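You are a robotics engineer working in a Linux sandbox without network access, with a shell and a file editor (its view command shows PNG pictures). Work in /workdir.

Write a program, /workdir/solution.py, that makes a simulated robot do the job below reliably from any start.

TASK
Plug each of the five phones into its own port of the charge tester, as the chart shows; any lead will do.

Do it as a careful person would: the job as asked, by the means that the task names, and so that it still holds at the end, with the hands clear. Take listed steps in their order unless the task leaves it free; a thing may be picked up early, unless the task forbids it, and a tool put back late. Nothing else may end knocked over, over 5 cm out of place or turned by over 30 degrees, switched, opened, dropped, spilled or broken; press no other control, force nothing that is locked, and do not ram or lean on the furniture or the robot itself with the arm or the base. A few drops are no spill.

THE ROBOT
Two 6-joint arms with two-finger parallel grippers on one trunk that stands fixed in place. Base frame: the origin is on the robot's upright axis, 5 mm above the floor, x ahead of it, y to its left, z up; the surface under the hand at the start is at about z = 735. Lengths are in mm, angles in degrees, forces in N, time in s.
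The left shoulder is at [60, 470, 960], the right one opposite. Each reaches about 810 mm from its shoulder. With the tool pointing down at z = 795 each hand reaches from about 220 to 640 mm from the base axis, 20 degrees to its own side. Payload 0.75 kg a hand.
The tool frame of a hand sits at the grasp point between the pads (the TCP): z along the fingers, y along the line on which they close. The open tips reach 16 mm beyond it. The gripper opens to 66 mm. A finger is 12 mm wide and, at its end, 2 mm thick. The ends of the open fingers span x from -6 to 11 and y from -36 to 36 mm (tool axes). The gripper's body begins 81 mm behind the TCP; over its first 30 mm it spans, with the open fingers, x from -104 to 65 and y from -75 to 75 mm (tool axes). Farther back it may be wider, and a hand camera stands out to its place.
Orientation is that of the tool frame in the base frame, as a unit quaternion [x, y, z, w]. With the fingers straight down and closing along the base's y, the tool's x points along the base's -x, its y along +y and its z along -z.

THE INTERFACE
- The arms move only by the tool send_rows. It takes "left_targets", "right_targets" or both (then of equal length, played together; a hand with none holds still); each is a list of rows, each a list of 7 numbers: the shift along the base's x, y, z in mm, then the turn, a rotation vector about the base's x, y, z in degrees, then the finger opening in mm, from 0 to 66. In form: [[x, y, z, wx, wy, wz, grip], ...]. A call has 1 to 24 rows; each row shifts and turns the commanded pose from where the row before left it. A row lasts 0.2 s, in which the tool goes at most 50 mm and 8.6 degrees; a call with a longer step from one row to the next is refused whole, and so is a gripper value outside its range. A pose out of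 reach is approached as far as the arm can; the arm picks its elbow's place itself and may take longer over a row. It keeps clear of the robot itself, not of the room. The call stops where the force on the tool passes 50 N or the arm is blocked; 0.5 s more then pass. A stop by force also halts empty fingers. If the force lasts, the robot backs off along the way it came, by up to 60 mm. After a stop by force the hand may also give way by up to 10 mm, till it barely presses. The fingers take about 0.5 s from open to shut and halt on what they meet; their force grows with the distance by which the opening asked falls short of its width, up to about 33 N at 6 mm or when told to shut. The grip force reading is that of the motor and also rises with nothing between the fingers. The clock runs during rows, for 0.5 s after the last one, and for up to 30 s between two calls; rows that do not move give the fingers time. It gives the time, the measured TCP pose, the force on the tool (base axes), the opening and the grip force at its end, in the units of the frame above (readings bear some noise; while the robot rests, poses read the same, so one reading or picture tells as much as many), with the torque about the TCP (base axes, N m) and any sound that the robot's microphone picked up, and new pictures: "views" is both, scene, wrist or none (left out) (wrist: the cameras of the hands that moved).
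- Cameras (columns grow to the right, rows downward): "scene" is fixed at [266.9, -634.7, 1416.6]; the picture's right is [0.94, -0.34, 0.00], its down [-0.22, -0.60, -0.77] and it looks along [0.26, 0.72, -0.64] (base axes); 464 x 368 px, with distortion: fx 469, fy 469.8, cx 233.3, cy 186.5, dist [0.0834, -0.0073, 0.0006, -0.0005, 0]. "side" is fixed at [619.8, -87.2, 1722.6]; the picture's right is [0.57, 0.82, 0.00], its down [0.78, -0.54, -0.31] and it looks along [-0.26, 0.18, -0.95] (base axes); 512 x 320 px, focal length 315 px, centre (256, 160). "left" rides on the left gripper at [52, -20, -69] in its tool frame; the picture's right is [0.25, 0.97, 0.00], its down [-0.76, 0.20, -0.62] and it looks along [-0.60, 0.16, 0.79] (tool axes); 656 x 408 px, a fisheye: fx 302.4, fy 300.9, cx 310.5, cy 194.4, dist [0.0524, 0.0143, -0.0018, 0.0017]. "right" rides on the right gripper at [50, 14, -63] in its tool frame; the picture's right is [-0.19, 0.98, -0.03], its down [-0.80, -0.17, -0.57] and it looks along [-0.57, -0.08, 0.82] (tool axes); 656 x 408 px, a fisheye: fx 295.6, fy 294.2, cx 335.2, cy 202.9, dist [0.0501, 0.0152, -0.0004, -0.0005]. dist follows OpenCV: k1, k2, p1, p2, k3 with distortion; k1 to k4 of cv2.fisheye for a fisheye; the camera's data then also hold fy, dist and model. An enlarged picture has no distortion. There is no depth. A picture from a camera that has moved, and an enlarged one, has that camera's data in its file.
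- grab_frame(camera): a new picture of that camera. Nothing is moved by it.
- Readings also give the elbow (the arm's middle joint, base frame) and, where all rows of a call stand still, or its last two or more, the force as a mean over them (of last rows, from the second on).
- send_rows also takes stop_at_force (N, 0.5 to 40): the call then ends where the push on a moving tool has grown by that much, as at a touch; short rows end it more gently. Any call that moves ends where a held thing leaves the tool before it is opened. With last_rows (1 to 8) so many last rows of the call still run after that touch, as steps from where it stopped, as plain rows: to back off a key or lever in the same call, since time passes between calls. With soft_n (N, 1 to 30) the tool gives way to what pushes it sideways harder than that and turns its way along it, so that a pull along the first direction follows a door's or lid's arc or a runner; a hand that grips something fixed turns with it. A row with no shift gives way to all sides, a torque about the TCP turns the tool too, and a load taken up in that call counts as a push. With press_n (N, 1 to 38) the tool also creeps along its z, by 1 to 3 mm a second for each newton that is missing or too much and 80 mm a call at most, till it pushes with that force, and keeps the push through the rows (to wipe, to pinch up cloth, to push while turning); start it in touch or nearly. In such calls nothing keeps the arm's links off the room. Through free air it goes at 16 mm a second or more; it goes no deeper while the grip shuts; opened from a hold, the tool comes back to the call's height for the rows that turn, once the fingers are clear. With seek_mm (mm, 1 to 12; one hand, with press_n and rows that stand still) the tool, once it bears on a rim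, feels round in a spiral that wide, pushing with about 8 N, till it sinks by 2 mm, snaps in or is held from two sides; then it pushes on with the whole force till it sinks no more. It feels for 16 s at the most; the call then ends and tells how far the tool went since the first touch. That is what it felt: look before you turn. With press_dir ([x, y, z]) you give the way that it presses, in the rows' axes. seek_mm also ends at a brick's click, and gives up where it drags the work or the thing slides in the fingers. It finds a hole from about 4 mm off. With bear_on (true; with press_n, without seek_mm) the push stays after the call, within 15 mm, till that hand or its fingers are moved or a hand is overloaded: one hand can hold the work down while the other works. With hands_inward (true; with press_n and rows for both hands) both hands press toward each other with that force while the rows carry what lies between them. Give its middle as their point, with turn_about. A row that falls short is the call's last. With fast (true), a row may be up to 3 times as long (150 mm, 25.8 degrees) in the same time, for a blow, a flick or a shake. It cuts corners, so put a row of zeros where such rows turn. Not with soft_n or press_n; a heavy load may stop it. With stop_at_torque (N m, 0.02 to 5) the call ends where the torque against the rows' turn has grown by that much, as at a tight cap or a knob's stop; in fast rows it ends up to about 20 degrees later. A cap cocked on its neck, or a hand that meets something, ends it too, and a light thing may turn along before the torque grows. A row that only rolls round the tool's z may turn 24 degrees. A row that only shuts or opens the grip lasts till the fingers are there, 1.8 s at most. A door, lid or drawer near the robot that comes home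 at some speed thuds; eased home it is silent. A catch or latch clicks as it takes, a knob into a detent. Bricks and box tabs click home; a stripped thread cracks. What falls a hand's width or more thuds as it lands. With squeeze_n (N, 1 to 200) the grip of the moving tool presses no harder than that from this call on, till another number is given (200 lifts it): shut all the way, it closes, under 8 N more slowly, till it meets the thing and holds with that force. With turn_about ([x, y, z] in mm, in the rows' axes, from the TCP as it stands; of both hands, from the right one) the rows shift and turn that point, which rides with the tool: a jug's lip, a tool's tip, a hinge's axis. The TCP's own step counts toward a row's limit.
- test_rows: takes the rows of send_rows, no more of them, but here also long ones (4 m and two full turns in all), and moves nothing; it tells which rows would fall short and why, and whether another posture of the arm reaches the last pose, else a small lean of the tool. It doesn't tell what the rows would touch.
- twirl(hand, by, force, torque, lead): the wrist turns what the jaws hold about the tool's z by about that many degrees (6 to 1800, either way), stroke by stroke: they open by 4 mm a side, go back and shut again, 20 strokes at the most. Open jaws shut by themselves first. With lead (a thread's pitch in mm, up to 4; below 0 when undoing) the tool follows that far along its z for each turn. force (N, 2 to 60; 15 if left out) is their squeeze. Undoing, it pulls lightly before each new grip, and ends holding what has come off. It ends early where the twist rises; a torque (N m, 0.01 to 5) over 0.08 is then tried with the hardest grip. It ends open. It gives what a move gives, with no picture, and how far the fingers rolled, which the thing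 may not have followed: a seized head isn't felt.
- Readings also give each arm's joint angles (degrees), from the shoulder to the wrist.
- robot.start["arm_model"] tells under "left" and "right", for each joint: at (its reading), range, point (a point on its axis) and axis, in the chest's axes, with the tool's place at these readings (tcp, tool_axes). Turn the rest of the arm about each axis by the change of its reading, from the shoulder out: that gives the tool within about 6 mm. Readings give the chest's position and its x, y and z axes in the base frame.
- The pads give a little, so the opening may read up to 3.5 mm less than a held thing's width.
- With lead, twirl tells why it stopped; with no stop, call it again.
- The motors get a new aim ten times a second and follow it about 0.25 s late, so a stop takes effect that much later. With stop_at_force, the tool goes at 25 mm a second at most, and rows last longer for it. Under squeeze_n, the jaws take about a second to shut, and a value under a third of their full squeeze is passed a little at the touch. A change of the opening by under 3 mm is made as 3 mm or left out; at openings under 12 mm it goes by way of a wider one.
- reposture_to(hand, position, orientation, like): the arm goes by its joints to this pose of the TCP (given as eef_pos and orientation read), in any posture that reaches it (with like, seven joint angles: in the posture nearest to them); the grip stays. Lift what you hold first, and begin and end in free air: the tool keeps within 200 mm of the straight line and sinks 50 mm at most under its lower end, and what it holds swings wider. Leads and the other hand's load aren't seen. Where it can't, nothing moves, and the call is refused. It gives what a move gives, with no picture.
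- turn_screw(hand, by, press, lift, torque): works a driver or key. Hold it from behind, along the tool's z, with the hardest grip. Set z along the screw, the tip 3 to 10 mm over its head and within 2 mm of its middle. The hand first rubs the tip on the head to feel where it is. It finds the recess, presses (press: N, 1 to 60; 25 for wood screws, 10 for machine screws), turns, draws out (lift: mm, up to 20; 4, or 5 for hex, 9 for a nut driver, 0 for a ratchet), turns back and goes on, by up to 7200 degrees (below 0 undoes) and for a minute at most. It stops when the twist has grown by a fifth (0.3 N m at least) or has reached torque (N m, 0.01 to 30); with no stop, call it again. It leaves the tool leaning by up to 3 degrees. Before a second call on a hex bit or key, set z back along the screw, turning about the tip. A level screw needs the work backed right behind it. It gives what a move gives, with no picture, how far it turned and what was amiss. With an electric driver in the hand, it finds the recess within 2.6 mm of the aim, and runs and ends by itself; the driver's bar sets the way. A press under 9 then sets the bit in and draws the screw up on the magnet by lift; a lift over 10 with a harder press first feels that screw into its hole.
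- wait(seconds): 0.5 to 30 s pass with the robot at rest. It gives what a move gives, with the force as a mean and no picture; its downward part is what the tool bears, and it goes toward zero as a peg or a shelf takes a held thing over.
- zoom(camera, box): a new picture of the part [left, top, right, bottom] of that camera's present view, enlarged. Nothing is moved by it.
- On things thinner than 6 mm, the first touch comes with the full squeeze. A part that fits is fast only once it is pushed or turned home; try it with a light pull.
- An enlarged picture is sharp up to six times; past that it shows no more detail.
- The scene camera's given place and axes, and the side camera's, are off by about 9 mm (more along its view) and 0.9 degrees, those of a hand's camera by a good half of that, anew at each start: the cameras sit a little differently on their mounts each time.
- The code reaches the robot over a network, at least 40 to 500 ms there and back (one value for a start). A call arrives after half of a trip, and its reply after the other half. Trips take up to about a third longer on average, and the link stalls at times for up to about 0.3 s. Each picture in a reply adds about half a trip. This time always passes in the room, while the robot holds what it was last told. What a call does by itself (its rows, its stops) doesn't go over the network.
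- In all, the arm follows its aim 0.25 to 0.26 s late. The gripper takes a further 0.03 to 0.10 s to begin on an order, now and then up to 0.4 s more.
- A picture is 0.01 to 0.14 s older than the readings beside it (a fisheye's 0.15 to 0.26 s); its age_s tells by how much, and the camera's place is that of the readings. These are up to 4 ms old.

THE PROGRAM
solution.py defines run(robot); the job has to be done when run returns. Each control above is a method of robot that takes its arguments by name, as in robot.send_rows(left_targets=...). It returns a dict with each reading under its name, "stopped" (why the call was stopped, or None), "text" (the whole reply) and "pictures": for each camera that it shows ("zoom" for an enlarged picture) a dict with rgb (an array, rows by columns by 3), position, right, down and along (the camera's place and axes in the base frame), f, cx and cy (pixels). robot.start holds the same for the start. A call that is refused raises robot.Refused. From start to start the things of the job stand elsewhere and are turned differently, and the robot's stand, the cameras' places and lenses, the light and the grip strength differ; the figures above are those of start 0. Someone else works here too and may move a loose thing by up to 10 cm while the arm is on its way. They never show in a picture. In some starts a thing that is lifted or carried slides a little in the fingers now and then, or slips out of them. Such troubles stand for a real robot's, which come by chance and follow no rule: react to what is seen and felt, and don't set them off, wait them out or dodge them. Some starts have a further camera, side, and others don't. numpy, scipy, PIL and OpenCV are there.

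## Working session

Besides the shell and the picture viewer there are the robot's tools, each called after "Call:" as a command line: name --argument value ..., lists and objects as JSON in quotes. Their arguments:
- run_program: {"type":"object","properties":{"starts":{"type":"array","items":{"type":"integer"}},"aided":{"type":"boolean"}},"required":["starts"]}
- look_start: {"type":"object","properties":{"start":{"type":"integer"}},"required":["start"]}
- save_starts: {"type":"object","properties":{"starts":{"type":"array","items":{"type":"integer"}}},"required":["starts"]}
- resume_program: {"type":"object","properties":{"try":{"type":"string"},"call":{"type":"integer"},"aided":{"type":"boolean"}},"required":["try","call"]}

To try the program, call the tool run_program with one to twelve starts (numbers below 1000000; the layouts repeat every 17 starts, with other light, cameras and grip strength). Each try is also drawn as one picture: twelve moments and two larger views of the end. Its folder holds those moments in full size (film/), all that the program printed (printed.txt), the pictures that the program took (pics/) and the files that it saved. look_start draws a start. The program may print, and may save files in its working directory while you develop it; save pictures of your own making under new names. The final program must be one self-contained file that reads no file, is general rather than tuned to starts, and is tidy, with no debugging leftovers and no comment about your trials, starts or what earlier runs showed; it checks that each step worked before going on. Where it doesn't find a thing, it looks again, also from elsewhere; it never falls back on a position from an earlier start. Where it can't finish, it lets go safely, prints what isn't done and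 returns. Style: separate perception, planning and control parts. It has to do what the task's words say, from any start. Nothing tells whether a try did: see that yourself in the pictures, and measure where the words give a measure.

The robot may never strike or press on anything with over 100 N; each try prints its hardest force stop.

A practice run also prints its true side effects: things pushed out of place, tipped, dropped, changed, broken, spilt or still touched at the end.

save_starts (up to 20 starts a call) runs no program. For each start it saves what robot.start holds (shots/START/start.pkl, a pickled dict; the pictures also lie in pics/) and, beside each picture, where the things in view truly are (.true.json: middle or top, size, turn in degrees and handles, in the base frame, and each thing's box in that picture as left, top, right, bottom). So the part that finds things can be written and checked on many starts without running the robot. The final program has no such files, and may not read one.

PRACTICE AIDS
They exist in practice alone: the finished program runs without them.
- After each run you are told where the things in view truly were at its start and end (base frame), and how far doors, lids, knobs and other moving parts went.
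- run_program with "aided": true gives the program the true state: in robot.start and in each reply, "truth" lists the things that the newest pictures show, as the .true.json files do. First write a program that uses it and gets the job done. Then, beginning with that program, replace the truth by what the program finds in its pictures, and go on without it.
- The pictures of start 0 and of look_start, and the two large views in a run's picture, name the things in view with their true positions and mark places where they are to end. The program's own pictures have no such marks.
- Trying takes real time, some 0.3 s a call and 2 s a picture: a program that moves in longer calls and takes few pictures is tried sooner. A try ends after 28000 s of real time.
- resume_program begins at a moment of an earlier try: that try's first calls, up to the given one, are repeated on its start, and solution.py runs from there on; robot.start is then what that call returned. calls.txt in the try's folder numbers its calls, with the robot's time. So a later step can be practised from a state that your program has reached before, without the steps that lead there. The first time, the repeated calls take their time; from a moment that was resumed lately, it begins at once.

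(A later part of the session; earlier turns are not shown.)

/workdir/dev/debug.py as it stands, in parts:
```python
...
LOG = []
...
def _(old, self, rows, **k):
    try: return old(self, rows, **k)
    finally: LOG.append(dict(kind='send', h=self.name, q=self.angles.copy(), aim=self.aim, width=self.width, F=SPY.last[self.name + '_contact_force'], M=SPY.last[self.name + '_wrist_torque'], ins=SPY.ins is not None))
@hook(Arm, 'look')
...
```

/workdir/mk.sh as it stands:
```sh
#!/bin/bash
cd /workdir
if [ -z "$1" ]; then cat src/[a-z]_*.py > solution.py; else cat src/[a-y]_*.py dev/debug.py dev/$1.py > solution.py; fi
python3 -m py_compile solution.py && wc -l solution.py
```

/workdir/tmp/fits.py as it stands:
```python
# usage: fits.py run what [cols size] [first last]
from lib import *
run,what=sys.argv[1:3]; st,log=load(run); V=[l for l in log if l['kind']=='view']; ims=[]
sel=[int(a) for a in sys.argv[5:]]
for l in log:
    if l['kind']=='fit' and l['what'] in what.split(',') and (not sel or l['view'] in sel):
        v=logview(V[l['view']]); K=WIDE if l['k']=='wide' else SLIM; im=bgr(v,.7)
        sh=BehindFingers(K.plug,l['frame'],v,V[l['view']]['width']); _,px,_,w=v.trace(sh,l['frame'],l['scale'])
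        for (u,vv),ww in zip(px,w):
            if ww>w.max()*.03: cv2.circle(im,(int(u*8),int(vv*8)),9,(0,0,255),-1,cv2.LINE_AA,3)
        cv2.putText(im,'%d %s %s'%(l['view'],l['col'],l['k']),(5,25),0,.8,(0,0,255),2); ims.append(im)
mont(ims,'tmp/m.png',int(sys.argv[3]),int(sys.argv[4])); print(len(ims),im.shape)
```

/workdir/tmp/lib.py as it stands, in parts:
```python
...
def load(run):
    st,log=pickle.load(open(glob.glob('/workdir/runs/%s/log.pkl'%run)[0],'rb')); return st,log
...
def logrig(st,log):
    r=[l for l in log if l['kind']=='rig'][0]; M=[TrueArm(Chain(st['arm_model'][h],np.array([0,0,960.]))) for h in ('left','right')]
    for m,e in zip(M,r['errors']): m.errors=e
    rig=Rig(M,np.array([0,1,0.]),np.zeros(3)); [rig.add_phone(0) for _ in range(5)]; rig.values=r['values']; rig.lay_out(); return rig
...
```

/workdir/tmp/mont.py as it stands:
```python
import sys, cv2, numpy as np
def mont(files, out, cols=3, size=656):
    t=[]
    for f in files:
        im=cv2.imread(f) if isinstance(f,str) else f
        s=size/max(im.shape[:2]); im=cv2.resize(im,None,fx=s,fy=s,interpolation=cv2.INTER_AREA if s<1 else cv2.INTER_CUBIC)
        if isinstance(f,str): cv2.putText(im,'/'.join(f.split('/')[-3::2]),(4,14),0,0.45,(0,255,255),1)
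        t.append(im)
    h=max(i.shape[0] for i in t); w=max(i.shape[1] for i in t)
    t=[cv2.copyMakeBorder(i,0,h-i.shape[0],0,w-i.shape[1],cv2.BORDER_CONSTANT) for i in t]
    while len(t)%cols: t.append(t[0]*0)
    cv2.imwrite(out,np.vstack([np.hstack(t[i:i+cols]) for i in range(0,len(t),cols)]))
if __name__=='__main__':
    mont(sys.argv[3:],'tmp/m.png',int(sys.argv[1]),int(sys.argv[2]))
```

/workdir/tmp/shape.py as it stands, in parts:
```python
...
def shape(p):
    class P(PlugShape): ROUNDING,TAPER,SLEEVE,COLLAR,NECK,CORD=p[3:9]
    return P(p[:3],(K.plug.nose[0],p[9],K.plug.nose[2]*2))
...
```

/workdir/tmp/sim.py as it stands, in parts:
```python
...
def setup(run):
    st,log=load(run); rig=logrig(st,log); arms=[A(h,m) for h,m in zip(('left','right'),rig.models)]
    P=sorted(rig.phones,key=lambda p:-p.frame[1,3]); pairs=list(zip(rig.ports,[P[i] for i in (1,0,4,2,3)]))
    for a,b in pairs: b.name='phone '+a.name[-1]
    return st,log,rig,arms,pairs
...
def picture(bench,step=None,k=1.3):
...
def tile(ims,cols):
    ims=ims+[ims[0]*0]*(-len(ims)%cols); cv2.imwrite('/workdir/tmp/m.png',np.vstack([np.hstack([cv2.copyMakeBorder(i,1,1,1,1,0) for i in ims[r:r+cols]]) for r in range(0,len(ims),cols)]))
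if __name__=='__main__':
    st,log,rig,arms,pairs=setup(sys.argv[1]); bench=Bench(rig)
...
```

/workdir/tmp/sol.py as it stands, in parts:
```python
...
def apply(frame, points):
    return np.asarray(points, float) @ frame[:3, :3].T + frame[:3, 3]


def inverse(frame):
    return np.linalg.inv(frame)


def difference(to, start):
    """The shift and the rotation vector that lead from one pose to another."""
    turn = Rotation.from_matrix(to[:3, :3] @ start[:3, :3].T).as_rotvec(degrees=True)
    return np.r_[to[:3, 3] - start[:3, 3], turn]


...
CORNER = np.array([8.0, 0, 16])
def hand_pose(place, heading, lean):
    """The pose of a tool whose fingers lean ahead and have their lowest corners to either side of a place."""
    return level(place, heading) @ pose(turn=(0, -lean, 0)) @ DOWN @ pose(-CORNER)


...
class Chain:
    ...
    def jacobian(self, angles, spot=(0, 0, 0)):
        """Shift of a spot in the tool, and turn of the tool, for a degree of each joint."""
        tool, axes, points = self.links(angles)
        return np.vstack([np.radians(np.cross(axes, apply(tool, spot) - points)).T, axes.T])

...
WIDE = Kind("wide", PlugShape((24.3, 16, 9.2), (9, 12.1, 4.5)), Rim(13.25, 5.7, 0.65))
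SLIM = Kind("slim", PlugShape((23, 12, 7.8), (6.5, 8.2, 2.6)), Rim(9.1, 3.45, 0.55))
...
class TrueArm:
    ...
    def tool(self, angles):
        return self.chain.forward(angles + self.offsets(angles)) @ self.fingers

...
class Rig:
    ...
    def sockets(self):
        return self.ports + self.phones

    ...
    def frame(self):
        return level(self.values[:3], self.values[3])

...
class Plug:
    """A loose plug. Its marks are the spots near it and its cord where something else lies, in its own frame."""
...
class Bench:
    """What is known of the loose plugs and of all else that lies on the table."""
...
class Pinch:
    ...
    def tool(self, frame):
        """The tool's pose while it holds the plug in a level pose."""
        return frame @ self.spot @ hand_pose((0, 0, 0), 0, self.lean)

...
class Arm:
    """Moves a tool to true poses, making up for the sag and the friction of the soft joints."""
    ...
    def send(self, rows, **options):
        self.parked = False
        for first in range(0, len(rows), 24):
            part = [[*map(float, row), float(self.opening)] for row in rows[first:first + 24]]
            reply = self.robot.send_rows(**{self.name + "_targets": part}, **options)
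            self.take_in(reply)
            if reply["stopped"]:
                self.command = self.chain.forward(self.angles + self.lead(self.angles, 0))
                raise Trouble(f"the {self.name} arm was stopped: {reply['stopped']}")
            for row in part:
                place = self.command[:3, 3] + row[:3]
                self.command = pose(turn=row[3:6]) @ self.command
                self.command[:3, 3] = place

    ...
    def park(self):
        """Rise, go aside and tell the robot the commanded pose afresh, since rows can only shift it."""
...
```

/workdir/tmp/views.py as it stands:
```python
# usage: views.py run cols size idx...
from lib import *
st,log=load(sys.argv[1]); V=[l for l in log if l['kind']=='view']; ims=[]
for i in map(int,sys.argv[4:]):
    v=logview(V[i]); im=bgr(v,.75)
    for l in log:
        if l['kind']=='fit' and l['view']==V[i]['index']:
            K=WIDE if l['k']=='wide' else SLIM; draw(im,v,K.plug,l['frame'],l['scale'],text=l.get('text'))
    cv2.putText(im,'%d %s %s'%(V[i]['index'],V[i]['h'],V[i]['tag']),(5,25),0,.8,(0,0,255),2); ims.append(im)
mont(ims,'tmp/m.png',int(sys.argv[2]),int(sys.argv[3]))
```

```bash
cd /workdir/tmp && cat > stops.py <<'E'
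from lib import *
import re
for run in sys.argv[1:]:
    st,log=load(run); rig=logrig(st,log); txt=open('/workdir/runs/%s/printed.txt'%run).read()
    calls=[l for l in open('/workdir/runs/%s/calls.txt'%run) if 'send_rows' in l]; S=[l for l in log if l['kind']=='send']
    num=[int(re.search(r'\d+',l).group()) for l in calls]
    for m in re.finditer(r'\[call (\d+)\] .*(passed its limit at \d+|blocked)',txt):
        i=num.index(int(m.group(1))); print(run,m.group(1),m.group(2),len(S),len(num))
        for l in S[max(0,i-3):i+2]:
            M=rig.models[l['h']=='right']; T=M.tool(l['q']); p=apply(inverse(rig.frame),apply(T,CORNER))+(0,0,42)
            print('   ',l['h'][0],p.round(),'z',(rig.frame[:3,:3].T@T[:3,2]),l['q'].round(),'w',l['width'],l['F'])
E
python stops.py 017_start66 017_start54 017_start60 017_start51 017_start56 017_start65
```

```text
017_start66 262 passed its limit at 80 185 177
    l [-169.  148.  186.] z [-0. -0. -1.] [ 35.   7. 106.  -0.  66.  39.] w 65.8 [3.9, -2.9, -2.2]
    l [-268.  198.  185.] z [ 0. -0. -1.] [ 39. -12. 129.  -0.  62.  44.] w 65.8 [4.7, -3.8, 0.0]
    l [-232.  200.   48.] z [ 0.13  0.16 -0.98] [ 43.  12. 135. -21.  36. 117.] w 14.2 [1.9, -1.2, 3.1]
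    l [-233.  201.   32.] z [ 0.14  0.15 -0.98] [ 43.  14. 136. -23.  32. 120.] w 14.2 [0.3, -0.9, 3.2]
    l [-234.  202.   14.] z [ 0.13  0.16 -0.98] [ 43.  18. 135. -25.  29. 122.] w 14.2 [-3.3, 3.4, 2.2]
017_start54 156 passed its limit at 55 515 508
    l [-19. 300. 101.] z [ 0.46 -0.01 -0.89] [ 26.  17. 114. -27.  26.  49.] w 18.6 [6.2, -1.5, -3.2]
    l [-33. 299.  86.] z [ 0.34 -0.   -0.94] [ 25.  19. 111. -17.  33.  39.] w 66.0 [-3.9, 2.6, 1.3]
    l [-50. 313. 149.] z [ 0.32 -0.   -0.95] [ 24.  10. 111. -13.  43.  33.] w 66.0 [1.0, -0.5, -2.9]
    l [-174.  370.  284.] z [ 0. -0. -1.] [ 18. -12. 107.  -2.  85.  22.] w 66.0 [1.2, -0.6, -3.8]
    r [ -32. -211.  188.] z [ 0. -0. -1.] [32. 30. 69.  1. 80. 31.] w 66.0 [-7.4, -4.0, -2.3]
017_start54 275 passed its limit at 50 515 508
    l [-13. -32.  50.] z [ 0.56 -0.   -0.83] [ 58.  64.  40. -34.  61.  73.] w 26.8 [-3.3, 3.6, 2.4]
    l [-15. -33.  36.] z [ 0.56  0.01 -0.83] [ 58.  65.  40. -35.  60.  74.] w 26.8 [-3.7, 7.2, 2.7]
    l [-16. -33.  35.] z [ 0.56  0.01 -0.83] [ 58.  65.  40. -35.  60.  73.] w 16.6 [-7.9, 11.4, 3.5]
    l [-16. -33.  35.] z [ 0.56  0.   -0.83] [ 58.  65.  40. -35.  60.  73.] w 16.6 [-1.1, 3.1, -5.6]
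    l [-15. -33.  35.] z [ 0.55  0.01 -0.83] [ 58.  66.  39. -35.  61.  73.] w 16.4 [-15.6, 15.7, 5.8]
017_start54 623 passed its limit at 51 515 508
    r [-18.   3.  68.] z [ 0.46  0.01 -0.89] [ 55.  60.  40. -23.  63.  62.] w 26.8 [-0.8, -0.6, -3.2]
    r [-19.   1.  48.] z [ 0.46 -0.   -0.89] [ 55.  62.  41. -23.  62.  62.] w 26.8 [-4.6, -7.2, 1.7]
    r [-15.   3.  40.] z [ 0.48  0.01 -0.88] [ 55.  63.  41. -25.  60.  64.] w 26.8 [0.7, 2.1, 2.6]
    r [-14.   0.  39.] z [ 0.47  0.   -0.88] [ 55.  63.  42. -25.  60.  64.] w 16.0 [-6.1, -8.4, 5.6]
    r [-15.  -0.  39.] z [ 0.47  0.   -0.88] [ 55.  63.  42. -24.  60.  63.] w 16.0 [-0.7, -3.7, -7.5]
017_start60 174 passed its limit at 50 513 482
    r [ -40. -215.   36.] z [ 0.44  0.   -0.9 ] [ 33.  27. 114. -44.  24.  71.] w 10.6 [-0.3, -0.2, -5.1]
    r [ -25. -216.   39.] z [ 0.45  0.   -0.89] [ 32.  28. 111. -42.  24.  69.] w 10.6 [-5.4, -3.1, 1.6]
    r [ -21. -217.   40.] z [ 0.45  0.   -0.89] [ 31.  28. 110. -42.  24.  68.] w 10.6 [-5.4, -2.4, 1.8]
    r [ -17. -216.   38.] z [ 0.45  0.   -0.89] [ 31.  29. 109. -41.  24.  66.] w 10.6 [-6.2, -3.0, 1.9]
    r [ -15. -215.   39.] z [ 0.45  0.01 -0.89] [ 31.  29. 109. -39.  25.  65.] w 10.6 [-9.3, -1.9, 3.1]
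017_start60 537 passed its limit at 59 513 482
    r [-191.  139.   13.] z [ 0.08  0.26 -0.96] [63. 61. 46. -1. 57. -9.] w 21.6 [-3.8, -9.0, 2.0]
    r [-190.  142.    4.] z [ 0.07  0.28 -0.96] [63. 62. 46. -0. 56. -9.] w 21.6 [-2.2, -3.5, 4.3]
    r [-190.  142.    4.] z [ 0.07  0.28 -0.96] [63. 62. 46. -0. 56. -9.] w 14.2 [-3.0, -6.0, 2.7]
    r [-200.  142.   66.] z [ 0.08  0.28 -0.96] [64. 56. 47. -1. 61. -8.] w 14.2 [0.7, 1.0, -3.3]
    r [-57. -30.  66.] z [ 0.27 -0.   -0.96] [ 48.  44.  70. -17.  58.  59.] w 14.2 [-5.9, -6.2, 0.9]
017_start51 327 passed its limit at 50 685 671
    l [-28.  32.  37.] z [ 0.19 -0.01 -0.98] [ 49.  60.  43. -10.  70.  58.] w 14.8 [11.7, -12.8, -4.0]
    l [-37.  22.  37.] z [ 0.2  -0.   -0.98] [ 51.  61.  42. -10.  71.  60.] w 14.8 [-9.0, 11.4, 1.1]
    l [-41.  29.  37.] z [ 0.19  0.   -0.98] [ 51.  59.  45. -10.  70.  60.] w 14.8 [10.7, -13.3, -3.9]
    l [-29.  31.  37.] z [ 0.19  0.01 -0.98] [ 50.  61.  42. -10.  72.  59.] w 14.8 [-9.5, 10.9, 1.0]
    l [-27.  32.  37.] z [ 0.19  0.   -0.98] [ 49.  61.  42. -10.  71.  58.] w 14.8 [-4.8, 5.3, -0.3]
017_start56 784 passed its limit at 50 626 615
    l [-36. 219.  34.] z [ 0.47  0.01 -0.88] [ 35.  37.  92. -23.  24.  42.] w 21.4 [0.5, -0.9, 2.6]
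    l [-37. 218.  34.] z [ 0.47 -0.   -0.88] [ 35.  37.  92. -22.  25.  41.] w 10.6 [-0.7, 1.2, 2.8]
    l [-38. 218.  34.] z [ 0.47  0.   -0.88] [ 35.  37.  93. -23.  24.  42.] w 10.6 [6.0, -3.2, -3.0]
    l [-34. 218.  34.] z [ 0.47 -0.   -0.88] [ 35.  38.  92. -23.  24.  42.] w 10.6 [-4.8, 3.2, 2.6]
    l [-29. 218.  34.] z [ 0.48 -0.   -0.88] [ 35.  38.  91. -22.  24.  41.] w 10.6 [-6.6, 4.0, 2.2]
017_start65 626 passed its limit at 50 696 679
    l [-17. 136.  34.] z [ 0.69 -0.   -0.72] [ 51.  48.  77. -58.  33.  86.] w 10.7 [-20.9, 9.2, 7.8]
    l [-12. 138.  34.] z [ 0.7  -0.   -0.71] [ 50.  48.  77. -59.  33.  87.] w 10.7 [-16.2, 3.0, 3.1]
    l [-11. 138.  34.] z [ 0.7  -0.   -0.72] [ 50.  49.  77. -59.  33.  86.] w 10.7 [-25.6, 8.7, 6.4]
    l [-11. 137.  34.] z [ 0.7   0.   -0.72] [ 50.  49.  76. -58.  33.  86.] w 10.7 [-12.5, 10.9, 6.7]
    l [ -9. 140.  32.] z [ 0.7   0.01 -0.72] [ 50.  49.  76. -58.  33.  85.] w 18.9 [-4.2, 3.9, 2.6]
```

```bash
cd /workdir/tmp && sed -i "s/ins=SPY.ins is not None))/ins=SPY.ins is not None, call=SPY.calls))/" ../dev/debug.py && cat > stops.py <<'E'
from lib import *
import re
for run in sys.argv[1:]:
    st,log=load(run); rig=logrig(st,log); txt=open('/workdir/runs/%s/printed.txt'%run).read(); c=0
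    for l in log:
        if l['kind']=='send': l.setdefault('call',c+1)
        c=l.get('call',c)
    for m in re.finditer(r'\[call (\d+)\] .*row (\d+).*(passed its limit at \d+|blocked)',txt):
        i=int(m.group(1)); print(run,m.groups())
        for l in [l for l in log if l['kind']=='send' and l['call']<=i][-2:]:
            M=rig.models[l['h']=='right']; T=M.tool(l['q']); p=apply(inverse(rig.frame),apply(T,CORNER))+(0,0,42)
            print('   ',l['h'][0],p.round(),'z',(rig.frame[:3,:3].T@T[:3,2]),l['q'].round(),'w',l['width'],np.round(l['F']))
E
python stops.py 017_start66 017_start54 017_start60 017_start51 017_start56 017_start65; grep -B8 -A3 "call 327" ../runs/017_start51/printed.txt | cut -c1-260 | tail -6; cat > t27.py <<'E'
from lib import *
X=[];Y=[]
for s in (51,52,54,56,60,62,65,66):
    st,log=load('017_start%d'%s); rig=logrig(st,log)
    for l in log:
        if l['kind']=='send' and l['ins']:
            ch=rig.models[l['h']=='right'].chain; J=ch.jacobian(l['q']); tau=-(np.degrees(J[:3]).T@l['F']/1000+J[3:].T@l['M'])
            X.append(np.radians(l['aim']-l['q'])); Y.append(tau)
X=np.array(X);Y=np.array(Y)
for j in range(6):
    p=np.polyfit(X[:,j],Y[:,j],1); print(j,p,np.corrcoef(X[:,j],Y[:,j])[0,1].round(3),np.degrees(np.abs(X[:,j]).max()).round(1))
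E
python t27.py
```

```text
017_start66 ('262', '3', 'passed its limit at 80')
    l [-271.  196.    8.] z [ 0.13  0.16 -0.98] [ 49.  17. 140. -26.  27. 130.] w 10.8 [ 3. -2. -5.]
    l [-261.  196.   -0.] z [ 0.14  0.15 -0.98] [ 48.  20. 139. -28.  25. 128.] w 66.0 [-0. -0.  7.]
017_start54 ('156', '3', 'passed its limit at 55')
    r [  -0. -205.   33.] z [ 0.63 -0.35 -0.69] [ 48.  44.  90. -60.  52. 120.] w 18.0 [-24. -13.  29.]
    r [  -1. -206.   34.] z [ 0.63 -0.36 -0.69] [ 48.  44.  90. -60.  53. 120.] w 19.6 [-7. -2.  7.]
017_start54 ('275', '5', 'passed its limit at 50')
    l [-14. -35.  34.] z [ 0.55 -0.   -0.83] [ 58.  66.  38. -34.  60.  73.] w 16.0 [-38.  24.   8.]
    l [-14. -35.  34.] z [ 0.55  0.   -0.83] [ 58.  66.  38. -34.  61.  73.] w 16.0 [-2.  4.  3.]
017_start54 ('623', '3', 'passed its limit at 51')
    r [-13.  -0.  39.] z [ 0.46 -0.   -0.89] [ 54.  64.  39. -23.  62.  62.] w 16.0 [-28. -10.  10.]
    r [-13.  -0.  39.] z [ 0.46 -0.01 -0.89] [ 54.  64.  39. -24.  62.  62.] w 16.0 [0. 1. 2.]
017_start60 ('174', '5', 'passed its limit at 50')
    r [  -7. -214.   39.] z [ 0.46  0.02 -0.89] [ 30.  29. 108. -39.  24.  64.] w 10.6 [-41.  -2.   6.]
    r [  -7. -214.   39.] z [ 0.45  0.02 -0.89] [ 30.  29. 108. -38.  24.  63.] w 10.6 [-1. -1.  1.]
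017_start60 ('537', '5', 'passed its limit at 59')
    r [-11. -30.  41.] z [ 0.26  0.   -0.96] [ 44.  53.  58. -16.  60.  54.] w 14.2 [-44. -20.   8.]
    r [-12. -31.  41.] z [ 0.26 -0.   -0.97] [ 44.  53.  58. -16.  60.  54.] w 14.2 [-6. -7.  4.]
017_start51 ('327', '3', 'passed its limit at 50')
    l [-14.  31.  36.] z [ 0.18  0.   -0.98] [48. 64. 36. -9. 74. 57.] w 14.7 [-31.  13.   6.]
    l [-15.  31.  36.] z [ 0.18  0.01 -0.98] [48. 64. 36. -9. 74. 57.] w 14.7 [ 3. -5.  6.]
017_start56 ('784', '6', 'passed its limit at 50')
    l [ -7. 218.  34.] z [ 0.47 -0.   -0.88] [ 34.  42.  84. -18.  28.  36.] w 10.6 [-39.  18.  16.]
    l [ -7. 218.  34.] z [ 0.47 -0.01 -0.88] [ 34.  42.  84. -17.  28.  35.] w 10.6 [-4.  2.  6.]
017_start65 ('626', '5', 'passed its limit at 50')
    l [-12. 137.  37.] z [ 0.47 -0.01 -0.89] [ 46.  52.  62. -24.  46.  52.] w 10.7 [-39.  18.  10.]
    l [-13. 137.  37.] z [ 0.46 -0.   -0.89] [ 47.  52.  61. -24.  46.  52.] w 10.7 [ 0. -1.  2.]
   mouth False [0. 0. 0.]
   touch aim [-0.   0.2] (-6.5 -0.5 0.1) (-4.5 0.3 -0.7) (1.9 0.0 1.1)
   [call 327] ['stopped in row 3 (left hand): the force on the tool passed its limit at 50 N (the readings are from after the stop); the commanded pose is now the measured one']
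   press None 3N(2.7 -0.1 -1.0) 8N(3.8 0.0 -1.4) 13N(8.4 0.3 -1.4) 13N(8.6 0.3 -1.5)
Trying anew, since the left arm was stopped: stopped in row 3 (left hand): the force on the tool passed its limit at 50 N (the readings are from after the stop); the commanded pose is now the measured one.
   seat 78 port 2 [-1.78  0.1  -0.09 -0.18  0.31 -3.12] False
0 [66.75  0.24] 0.949 7.3
1 [15.01 -0.24] 0.127 2.8
2 [119.99  -0.89] 0.607 3.2
3 [26.32 -0.36] 0.61 5.1
4 [80.17 -1.07] 0.599 4.0
5 [0.19 0.  ] 0.059 5.6
```

```bash
cd /workdir/tmp && cat > t28.py <<'E'
from lib import *
for run,a,b in (('017_start51',322,327),('017_start60',166,174),('017_start60',529,537),('017_start56',776,784),('017_start66',253,262),('017_start51',607,613)):
    st,log=load(run); rig=logrig(st,log); c=0; print(run)
    for l in log:
        if l['kind']=='send': l.setdefault('call',c+1)
        c=l.get('call',c)
        if l['kind']=='send' and a<=c<=b:
            M=rig.models[l['h']=='right']; T=M.tool(l['q']); p=apply(inverse(rig.frame),apply(T,CORNER))+(0,0,rig.frame[2,3]-rig.table)
            print('  ',c,p.round(1),'lag',(l['aim']-l['q']).round(1),'F',(rig.frame[:3,:3].T@l['F']).round())
E
python t28.py; grep -h "landed" ../runs/017_start51/printed.txt | tail -3; sed -n '259,263p' ../runs/017_start66/calls.txt | cut -c1-200
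```

```text
017_start51
   322 [-20.8  31.3  37.8] lag [-0.1 -0.6 -0.8  0.1  0.   0.1] F [-8. 12.  1.]
   323 [-20.1  31.2  35.9] lag [-1.7 -1.  -0.4 -0.5 -1.  -0.1] F [-16.  17.   3.]
   324 [-19.   31.2  35.5] lag [-3.9 -1.1 -0.8 -1.2 -1.6 -0.2] F [-16.   9.   6.]
   325 [-14.4  31.5  35.4] lag [-6.  -1.4 -0.6 -1.9 -2.2  0.1] F [-30.  22.   4.]
   326 [-14.2  31.5  35.5] lag [-6.4 -0.9 -1.6 -1.8 -2.2 -0.3] F [-29.  18.   6.]
   327 [-14.8  31.4  35.8] lag [ 0.  -1.5 -0.6 -0.1 -0.1  0. ] F [ 3. -6.  6.]
017_start60
   166 [ -16.5 -216.3   36.4] lag [-0.3 -0.5 -0.7  0.8  0.1 -1. ] F [-6. -3.  2.]
   167 [ -14.6 -215.5   37. ] lag [-1.  -0.5 -0.8 -0.4 -0.4  0.2] F [-9. -3.  3.]
   168 [ -14.6 -215.1   35.6] lag [-1.2 -0.6 -1.1 -0.1 -0.4 -0.3] F [-14.  -5.   5.]
   169 [ -14.5 -215.    35.7] lag [-2.2 -0.8 -1.2 -1.1 -1.2  0.2] F [-20.  -3.   5.]
   170 [ -14.4 -214.8   35.4] lag [-3.4 -1.  -1.7 -1.3 -1.7  0.1] F [-28.  -5.   5.]
   171 [ -14.1 -214.6   35.3] lag [-4.4 -1.2 -2.1 -2.  -2.   0.4] F [-31.  -4.   6.]
   172 [ -13.2 -214.3   35.4] lag [-5.4 -1.3 -2.7 -2.2 -2.2  0.5] F [-40.  -8.   5.]
   173 [  -6.8 -214.2   37.6] lag [-6.  -1.5 -2.8 -1.8 -2.  -0. ] F [-41.  -5.   6.]
   174 [  -7.4 -213.9   37.4] lag [-0.1 -1.  -0.3 -0.1 -0.1  0.1] F [-1. -1.  1.]
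017_start60
   529 [-23.7 -30.1  41.1] lag [-0.1 -0.4 -1.  -0.   0.3 -0.3] F [-7. -8.  1.]
   530 [-19.4 -30.1  40.6] lag [-0.1 -0.3 -1.1  0.   0.5 -0.4] F [-8. -9.  1.]
   531 [-15.8 -30.9  40. ] lag [-1.2 -0.7 -0.7 -0.5 -0.6 -0.1] F [-7. -2.  2.]
   532 [-14.6 -30.6  40. ] lag [-1.4 -0.6 -0.9 -0.5 -0.8 -0.3] F [-17. -14.   4.]
   533 [-11.5 -30.4  39.4] lag [-3.2 -1.  -1.  -1.  -1.5 -0.1] F [-16.  -6.   4.]
   534 [-11.3 -30.5  39.4] lag [-3.4 -0.4 -2.  -0.9 -1.  -0.3] F [-21. -12.   6.]
   535 [-11.3 -30.3  39.3] lag [-5.3 -0.7 -2.  -1.8 -2.1 -0. ] F [-29. -11.   6.]
   536 [-11.1 -30.1  39.2] lag [-6.8 -0.8 -2.3 -2.3 -3.  -0.1] F [-42. -23.   8.]
   537 [-11.5 -30.7  39.4] lag [-0.1 -1.4 -0.6  0.1  0.  -0.1] F [-6. -7.  4.]
017_start56
   776 [-24.7 218.1  34.6] lag [-0.2 -0.3 -0.8  0.3 -0.2 -0.3] F [-8.  3.  2.]
   777 [-20.2 218.3  34.4] lag [-0.2 -0.4 -0.7  0.2 -0.3 -0.3] F [-7.  3.  2.]
   778 [-15.3 218.   34.1] lag [-0.2 -0.4 -0.9  0.5  0.2 -0.7] F [-7.  3.  2.]
   779 [-10.7 218.2  34.4] lag [-0.2 -0.3 -1.   0.5  0.2 -0.7] F [-8.  3.  2.]
   780 [ -8.2 218.2  34.3] lag [-0.3 -0.2 -1.1  0.3 -0.3 -0.7] F [-16.   6.   7.]
   781 [ -8.  218.2  34.3] lag [-0.4  0.1 -1.4  0.2 -0.6 -0.8] F [-23.   6.  11.]
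   782 [ -7.8 218.4  34.2] lag [-1.1 -0.1 -1.8 -0.5 -1.9 -0.2] F [-28.   6.  14.]
   783 [ -7.4 218.5  34.1] lag [-1.9 -0.3 -2.3 -0.4 -2.9 -0.5] F [-42.   8.  16.]
   784 [ -7.1 218.   34.2] lag [ 0.3 -1.2 -0.2 -0.2 -0.2  0.3] F [-5.  1.  6.]
017_start66
   253 [-232.4  199.6   50.3] lag [-0.1  0.   0.  -0.1 -0.2 -0.2] F [ 2. -1.  3.]
   254 [-232.9  200.7   34.3] lag [-0.3 -0.1 -0.3 -0.   0.2 -0.3] F [ 0. -1.  3.]
   255 [-233.9  202.3   15.8] lag [-0.1 -0.1 -0.7 -0.2 -0.  -0.4] F [-3.  4.  2.]
   256 [-232.9  200.8    9.7] lag [-0.2 -0.2 -0.8  0.5  0.2 -0.9] F [-2.  2.  3.]
   257 [-231.6  200.2    1.2] lag [-0.2  0.3 -0.7  0.4 -0.5 -0.4] F [-6.  3. 14.]
   258 [-232.4  200.7    1.1] lag [-0.2  0.3 -0.7  0.3 -0.6 -0.2] F [-9.  5. 20.]
   259 [-270.4  196.5    7.4] lag [ 7.9 -1.1  4.  -0.3 -2.   8.8] F [ 3. -4. -4.]
   260 [-271.   196.4    7.5] lag [ 7.9 -1.   4.  -0.7 -2.1  9.2] F [ 2. -2. -4.]
   261 [-270.6  196.    10.2] lag [  9.9 -16.9   1.7   9.9  15.3  -1.5] F [ 3. -2. -5.]
   262 [-260.6  196.     1.4] lag [-0.1 -0.6 -0.3  0.  -0.  -0.2] F [-1. -0.  7.]
017_start51
   607 [-227.7 -360.   291. ] lag [-0.  -0.8 -1.   0.   0.2 -0.1] F [ 1.  0. -4.]
   608 [-247.6  -51.5   49.3] lag [ 0.1 -0.3  0.3 -0.5 -1.2  0.4] F [-1.  3.  2.]
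   611 [-242.4  -54.4   44. ] lag [-0.1 -0.5  0.4 -0.6 -1.   0.6] F [0. 2. 2.]
   612 [-243.5  -55.4   18.3] lag [ 0.1 -0.3 -0.8  0.1 -0.  -0. ] F [-1.  6.  2.]
   landed 15.6 miss [3.67 0.74] plug z 0.8
   landed 13.3 miss [-1.11  0.43] plug z 0.0
   landed 11.3 miss [1.86 0.76] plug z 0.5
259 567.9 s send_rows
260 569.3 s send_rows
261 570.2 s send_rows
262 571.3 s send_rows
```

```bash
cd /workdir && cat > dev/e15.py <<'E'
def body(robot):
    arms=[Arm(robot,'left'),Arm(robot,'right')]
    for a in arms: a.park()
    a=arms[0]; import re; shown=0
    for z in (737,800,900):
      for lean,h in ((0,0),(0,-60),(28,0),(28,-60),(28,60),(45,0),(45,-50),(12,180)):
        out=[]
        for y in (-50,50,150,250,350,450):
            T=hand_pose((400 if y>0 else 340,y,z),h,lean); x0=400 if y>0 else 340
            rows=[list(difference(T,a.command))+[20]]+[[-10,0,0,0,0,0,20]]*22
            r=robot.robot.test_rows(left_targets=[[float(v) for v in row] for row in rows])
            if shown<3 and y in (50,350): print({k:v for k,v in r.items() if k!='truth'}); shown+=1
            LOG.append(dict(kind='test',z=z,lean=lean,h=h,y=y,x0=x0,text=r['text']))
E
./mk.sh e15; cat > tmp/steps.py <<'E'
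# steps.py RUN cols k [step numbers] -> bench maps
from sim import *
def benchof(l,rig):
    b=Bench(rig); b.marks=l['marks'].astype(float); b.hanging={rig.sockets[i]:c for i,c in l['hanging'].items()}
    for s,c in zip(rig.sockets,l['leads']): s.lead=c
    b.candidates=[Plug(WIDE if p['k']=='wide' else SLIM,p['colour'],p['frame'],p['scale'],p['merit'],p['cord'],p['marks'].astype(float)) for p in l['plugs']]; return b
if __name__=='__main__':
    st,log,rig,arms,pairs=setup(sys.argv[1]); sel=list(map(int,sys.argv[4:])); k=float(sys.argv[3]); ims=[]
    for l in log:
        if l['kind']=='step' and (not sel or l['n'] in sel):
            im=picture(benchof(l,rig),None,k); P=apply(inverse(rig.frame),np.array(l['arrow'])); px=(np.c_[400-P[:,1],20-P[:,0]]*k).astype(int).tolist()
            cv2.arrowedLine(im,tuple(px[0]),tuple(px[1]),(0,0,255),1); cv2.putText(im,str(l['n']),(3,im.shape[0]-5),0,.6,(0,0,255),2); ims.append(im)
    tile(ims,int(sys.argv[2]))
E
cd tmp && python steps.py 017_start52 3 0.65 0 1 2 3 4 8 9 10 11 15 16 17 30 31 35
```

```text
2054 solution.py
```

Call:
run_program --starts '[51]' --aided true

```text
start 51: the program ran to its end; ended at 19 s after 150 calls; force stops 0; side effects: none; picture: runs/018_start51/film.png
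truly, at the start (base frame, mm): white charging lead middle [319.0, 278.0, 737.0]; wide lead plug middle [456.0, 302.0, 739.0], turned -94.0 degrees; slim lead plug middle [438.0, 237.0, 739.0], turned -87.0 degrees; blue charging lead middle [320.0, 183.0, 737.0]; wide lead plug middle [459.0, 149.0, 739.0], turned -109.0 degrees; slim lead plug middle [421.0, 132.0, 739.0], turned -101.0 degrees; black charging lead middle [287.0, 105.0, 737.0]; wide lead plug middle [417.0, 48.0, 739.0], turned -140.0 degrees; slim lead plug middle [362.0, 29.0, 739.0], turned -77.0 degrees; teal charging lead middle [318.0, -61.0, 737.0]; wide lead plug middle [411.0, 16.0, 739.0], turned -78.0 degrees; slim lead plug middle [461.0, -54.0, 739.0], turned -93.0 degrees; purple charging lead middle [324.0, -180.0, 737.0]; wide lead plug middle [453.0, -175.0, 739.0], turned -100.0 degrees; slim lead plug middle [453.0, -193.0, 739.0], turned -86.0 degrees; cased phone middle [550.0, 232.0, 775.0], turned -82.0 degrees
truly, at the end (base frame, mm): white charging lead middle [319.0, 278.0, 737.0]; wide lead plug middle [456.0, 302.0, 739.0], turned -94.0 degrees; slim lead plug middle [438.0, 237.0, 739.0], turned -87.0 degrees; blue charging lead middle [320.0, 183.0, 737.0]; wide lead plug middle [459.0, 149.0, 739.0], turned -109.0 degrees; slim lead plug middle [421.0, 132.0, 739.0], turned -101.0 degrees; black charging lead middle [287.0, 105.0, 737.0]; wide lead plug middle [417.0, 48.0, 739.0], turned -140.0 degrees; slim lead plug middle [362.0, 29.0, 739.0], turned -77.0 degrees; teal charging lead middle [318.0, -61.0, 737.0]; wide lead plug middle [411.0, 16.0, 739.0], turned -78.0 degrees; slim lead plug middle [461.0, -54.0, 739.0], turned -93.0 degrees; purple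 charging lead middle [324.0, -180.0, 737.0]; wide lead plug middle [453.0, -175.0, 739.0], turned -100.0 degrees; slim lead plug middle [453.0, -193.0, 739.0], turned -86.0 degrees; cased phone middle [539.0, 312.0, 775.0], turned -82.0 degrees
```

View /workdir/tmp/m.png

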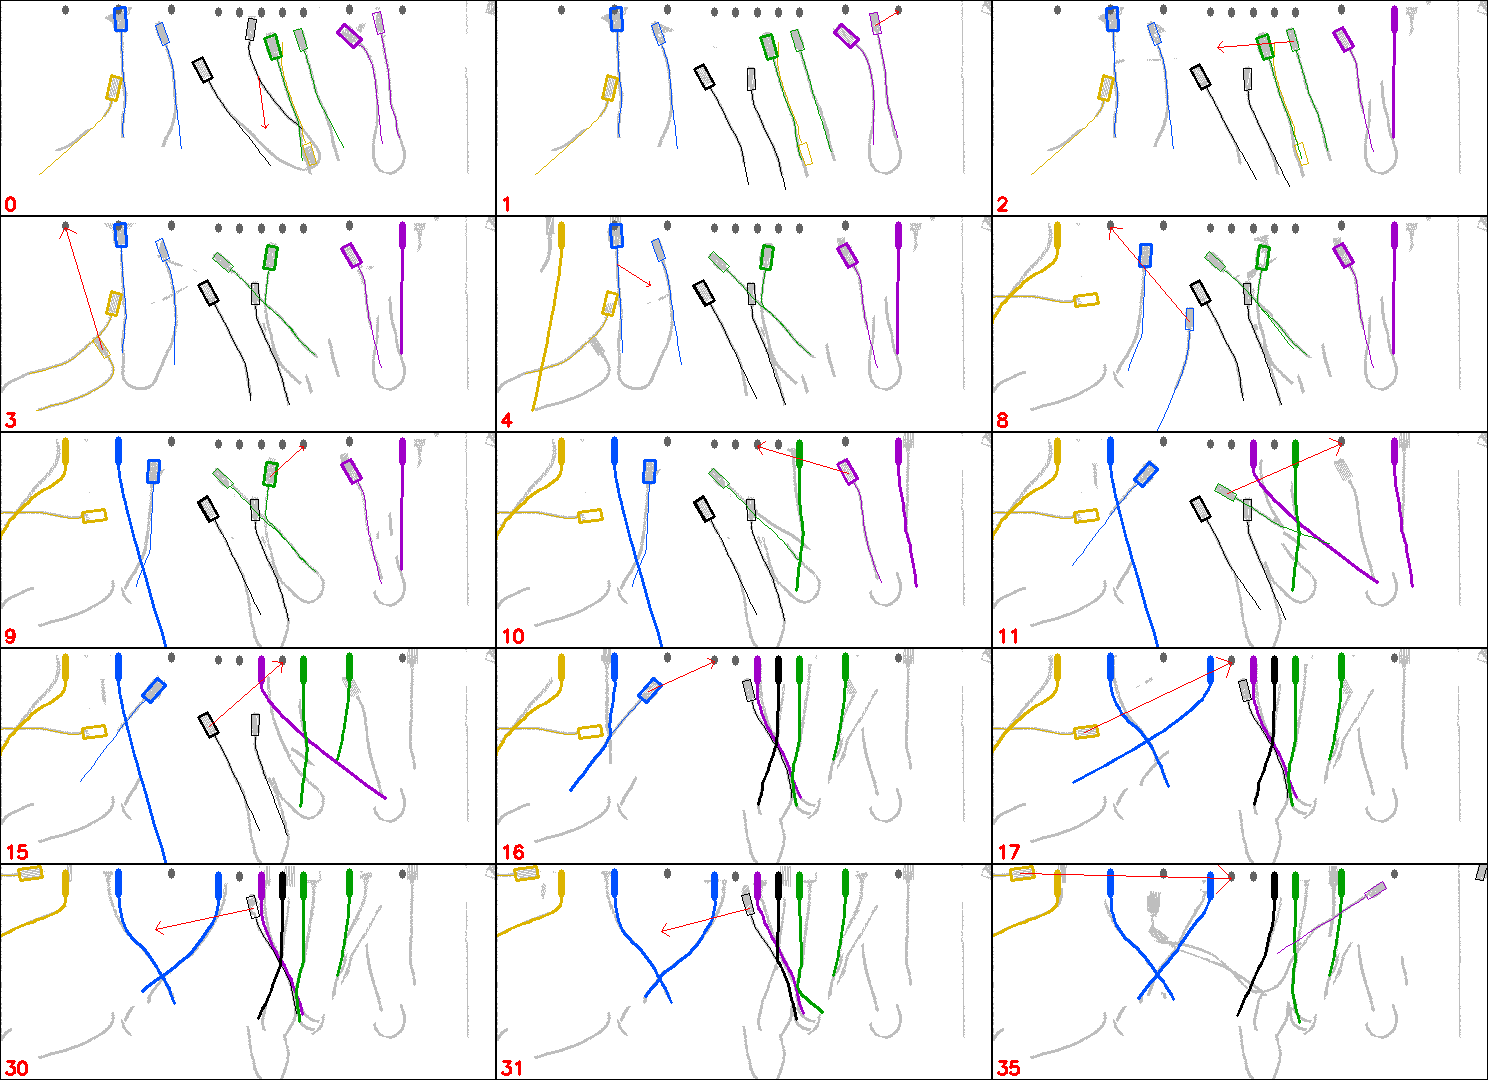

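```bash
cd /workdir/tmp && head -c 1100 ../runs/018_start51/printed.txt; echo; grep -A12 "STEP 1 c" ../runs/017_start52/printed.txt | grep -E "press|seat" | cut -c1-220; grep -A14 "STEP 11" ../runs/017_start52/printed.txt | grep -E "pop|held|width"| cut -c1-120;  cat > trail.py <<'E'
from lib import *
run=sys.argv[1]; a,b=map(int,sys.argv[2:4]); st,log=load(run); rig=logrig(st,log); c=0
for l in log:
    if l['kind']=='send': l.setdefault('call',c+1)
    c=l.get('call',c)
    if l['kind']=='send' and a<=c<=b:
        M=rig.models[l['h']=='right']; T=M.tool(l['q']); p=apply(inverse(rig.frame),apply(T,CORNER))+(0,0,rig.frame[2,3]-rig.table)
        print(c,l['h'][0],p.round(1),'w',l['width'],'lag',(l['aim']-l['q']).round(1),'F',(rig.frame[:3,:3].T@l['F']).round())
    if l['kind']=='view' and a<=c<=b: print(c,'view',l['index'],l['tag'])
E
python trail.py 017_start52 399 405; python views.py 017_start52 4 400 47 88 92 93
```

```text
{'stopped': None, 'text': "left hand would fall short: row 18, 19, 20, 21, 22, 23 (row 18: the arm would meet the robot's body; short by 4.0 mm and 0.0 degrees; no clear posture reaches the last pose from here; it does with the tool turned by [0.0, 30.0, 0.0] degrees about the base axes)", 'left hand would fall short': "row 18, 19, 20, 21, 22, 23 (row 18: the arm would meet the robot's body; short by 4.0 mm and 0.0 degrees; no clear posture reaches the last pose from here; it does with the tool turned by [0.0, 30.0, 0.0] degrees about the base axes)", 'pictures': {}}
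{'stopped': None, 'text': "left hand would fall short: row 18, 19, 20, 21, 22, 23 (row 18: the arm would meet the robot's body; short by 3.0 mm and 0.0 degrees; no clear posture reaches the last pose from here; it does with the tool turned by [0.0, 30.0, 0.0] degrees about the base axes)", 'left hand would fall short': "row 18, 19, 20, 21, 22, 23 (row 18: the arm would meet the robot's body; short by 3.0 mm and 0.0 degrees; no clear posture reaches the last pose from here; it does with the tool turned by [0.0, 30.0, 0.0]
   press True 3N(1.7 0.5 -0.7) 3N(2.3 0.6 -0.8) 8N(4.1 0.1 -0.8) 8N(4.1 0.1 -0.9) 13N(7.6 0.4 -0.6)* 15N(8.3 0.2 -1.1) (7.9 0.1 -0.6)
   seat 46 the phone for port 3 [ 0.92  0.12 -0.12  0.7   0.55  0.3 ] True
   width 10.7 excess 0.00
   [call 403] ['heard: pop']
   held 91 q 0.63/1 [-0.59  0.08  0.14 -0.3   0.42 -0.3 ] ('slim', [482.0, -199.0, 777.0], 0.0, 90)
   held 92 q 0.63/1 [-0.13  0.03  0.04  0.1   0.06 -0.08] ('slim', [489.0, -201.0, 780.0], -1.0, 91)
399 view 90 sight
400 r [-71.3  41.6  13.9] w 22.3 lag [ 0.1 -0.4 -0.2  0.3 -0.2 -0.5] F [-0.  1.  2.]
401 r [-73.2  40.9   1. ] w 22.3 lag [ 0.2 -0.3 -0.4 -0.  -0.1  0.1] F [-1. -1.  3.]
402 r [-73.8  41.4   0.9] w 10.7 lag [ 0.1 -0.3 -0.4 -0.1 -0.1  0.2] F [-1. -1.  5.]
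403 r [-83.1  41.6  58.3] w 10.7 lag [ 0.2 -2.  -1.  -0.4  0.2  0.5] F [ 1. -1. -4.]
404 r [ -49.7 -135.2   57.5] w 10.7 lag [-0.2 -1.8  0.1  0.1  0.  -0.1] F [ 4.  4. -4.]
405 r [ -31.1 -132.1   29.8] w 10.7 lag [-0.2 -0.2 -0.7 -0.2 -0.1 -0.2] F [-3. -2.  2.]
```

View /workdir/tmp/m.png

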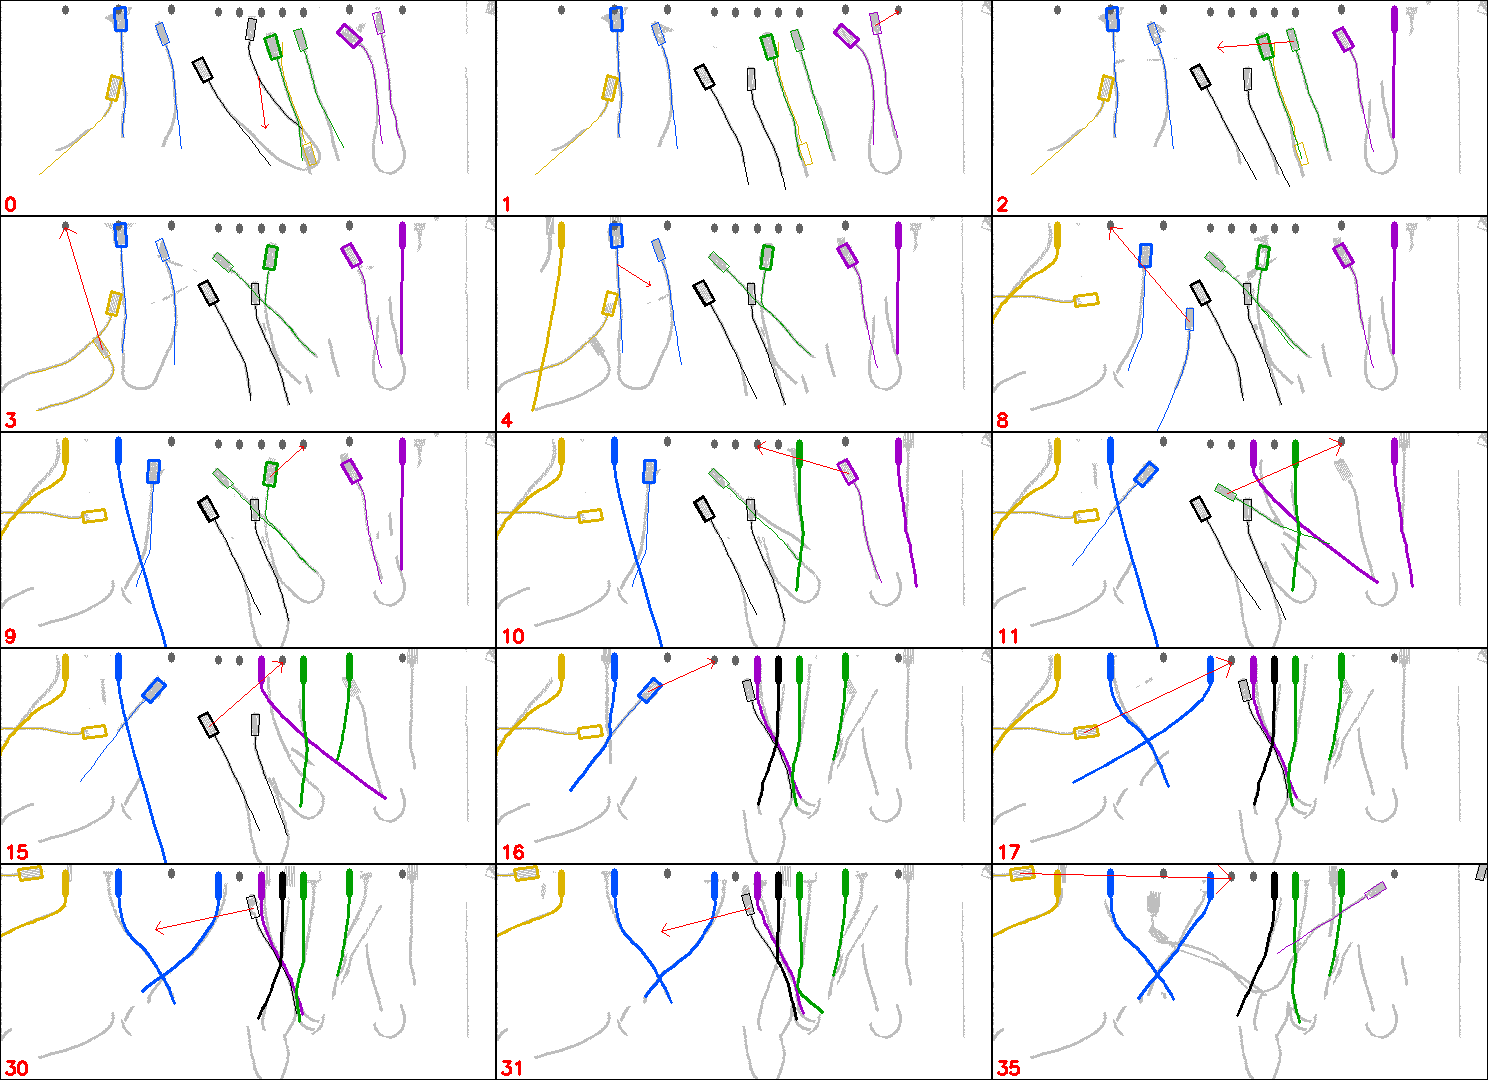

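```bash
cd /workdir/tmp && sed -i "s#'tmp/m.png'#'/workdir/tmp/m.png'#" views.py fits.py && grep -A32 "STEP 11" ../runs/017_start52/printed.txt | grep -E "seat"| cut -c1-100 | head -4; python views.py 017_start52 4 400 83 88 89 94; cat > t29.py <<'E'
from lib import *
import re
st,log=load('018_start51'); T=[l for l in log if l['kind']=='test']
for i in range(0,len(T),6):
    o=[]
    for l in T[i:i+6]:
        m=re.search(r'short: row ([\d, ]+) \(row \d+: ([^;]*)',l['text'])
        if not m: o.append('ok'); continue
        rows=list(map(int,m.group(1).split(','))); k=23
        while k in rows: k-=1
        o.append('%d%s'%(l['x0']-10*(k-1),'' if 'body' in m.group(2) else '?'))
    print(T[i]['z'],T[i]['lean'],T[i]['h'],' '.join(o))
E
python t29.py
```

```text
   seat 93 the phone for port 5 [ 0.57  0.01  0.01  0.71 -0.07  0.31] True
   seat 94 the phone for port 3 None False
   seat 95 the phone for port 5 [ 0.76 -0.04  0.06  0.61  0.04  0.35] True
   seat 96 port 5 [ 0.66 -0.08 -0.24 -0.04  0.83  0.21] True
737 0 0 240 240 240 240 240 240
737 0 -60 250 250 250 250 250 250
737 28 0 280 280 280 280 280 410?
737 28 -60 270 280 280 280 280 280
737 28 60 350? 270 270 270 270 270
737 45 0 320 320 320 320 390? 410?
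737 45 -50 290 290? 350? 350? 370? 340?
737 12 180 350? 410? 410? 410? 410? 410?
800 0 0 190 190 190 190 190 210
800 0 -60 230 230 230 230 230 230
800 28 0 210 210 210 210 220 270
800 28 -60 240 240 240 240 240 260
800 28 60 350? 240 240 240 240 260
800 45 0 290 290 290 290 290 340?
800 45 -50 260 270? 330? 270? 270 280
800 12 180 350? 410? 410? 410? 410? 410?
900 0 0 120? ok ok ok ok ok
900 0 -60 120? ok ok ok ok 190
900 28 0 ok ok ok ok ok ok
900 28 -60 ok ok ok ok ok 190
900 28 60 350? ok ok ok ok 190
900 45 0 ok ok ok ok 190 230?
900 45 -50 ok ok ok ok 200 220
900 12 180 350? 410? 410? 410? 410? 410?
```

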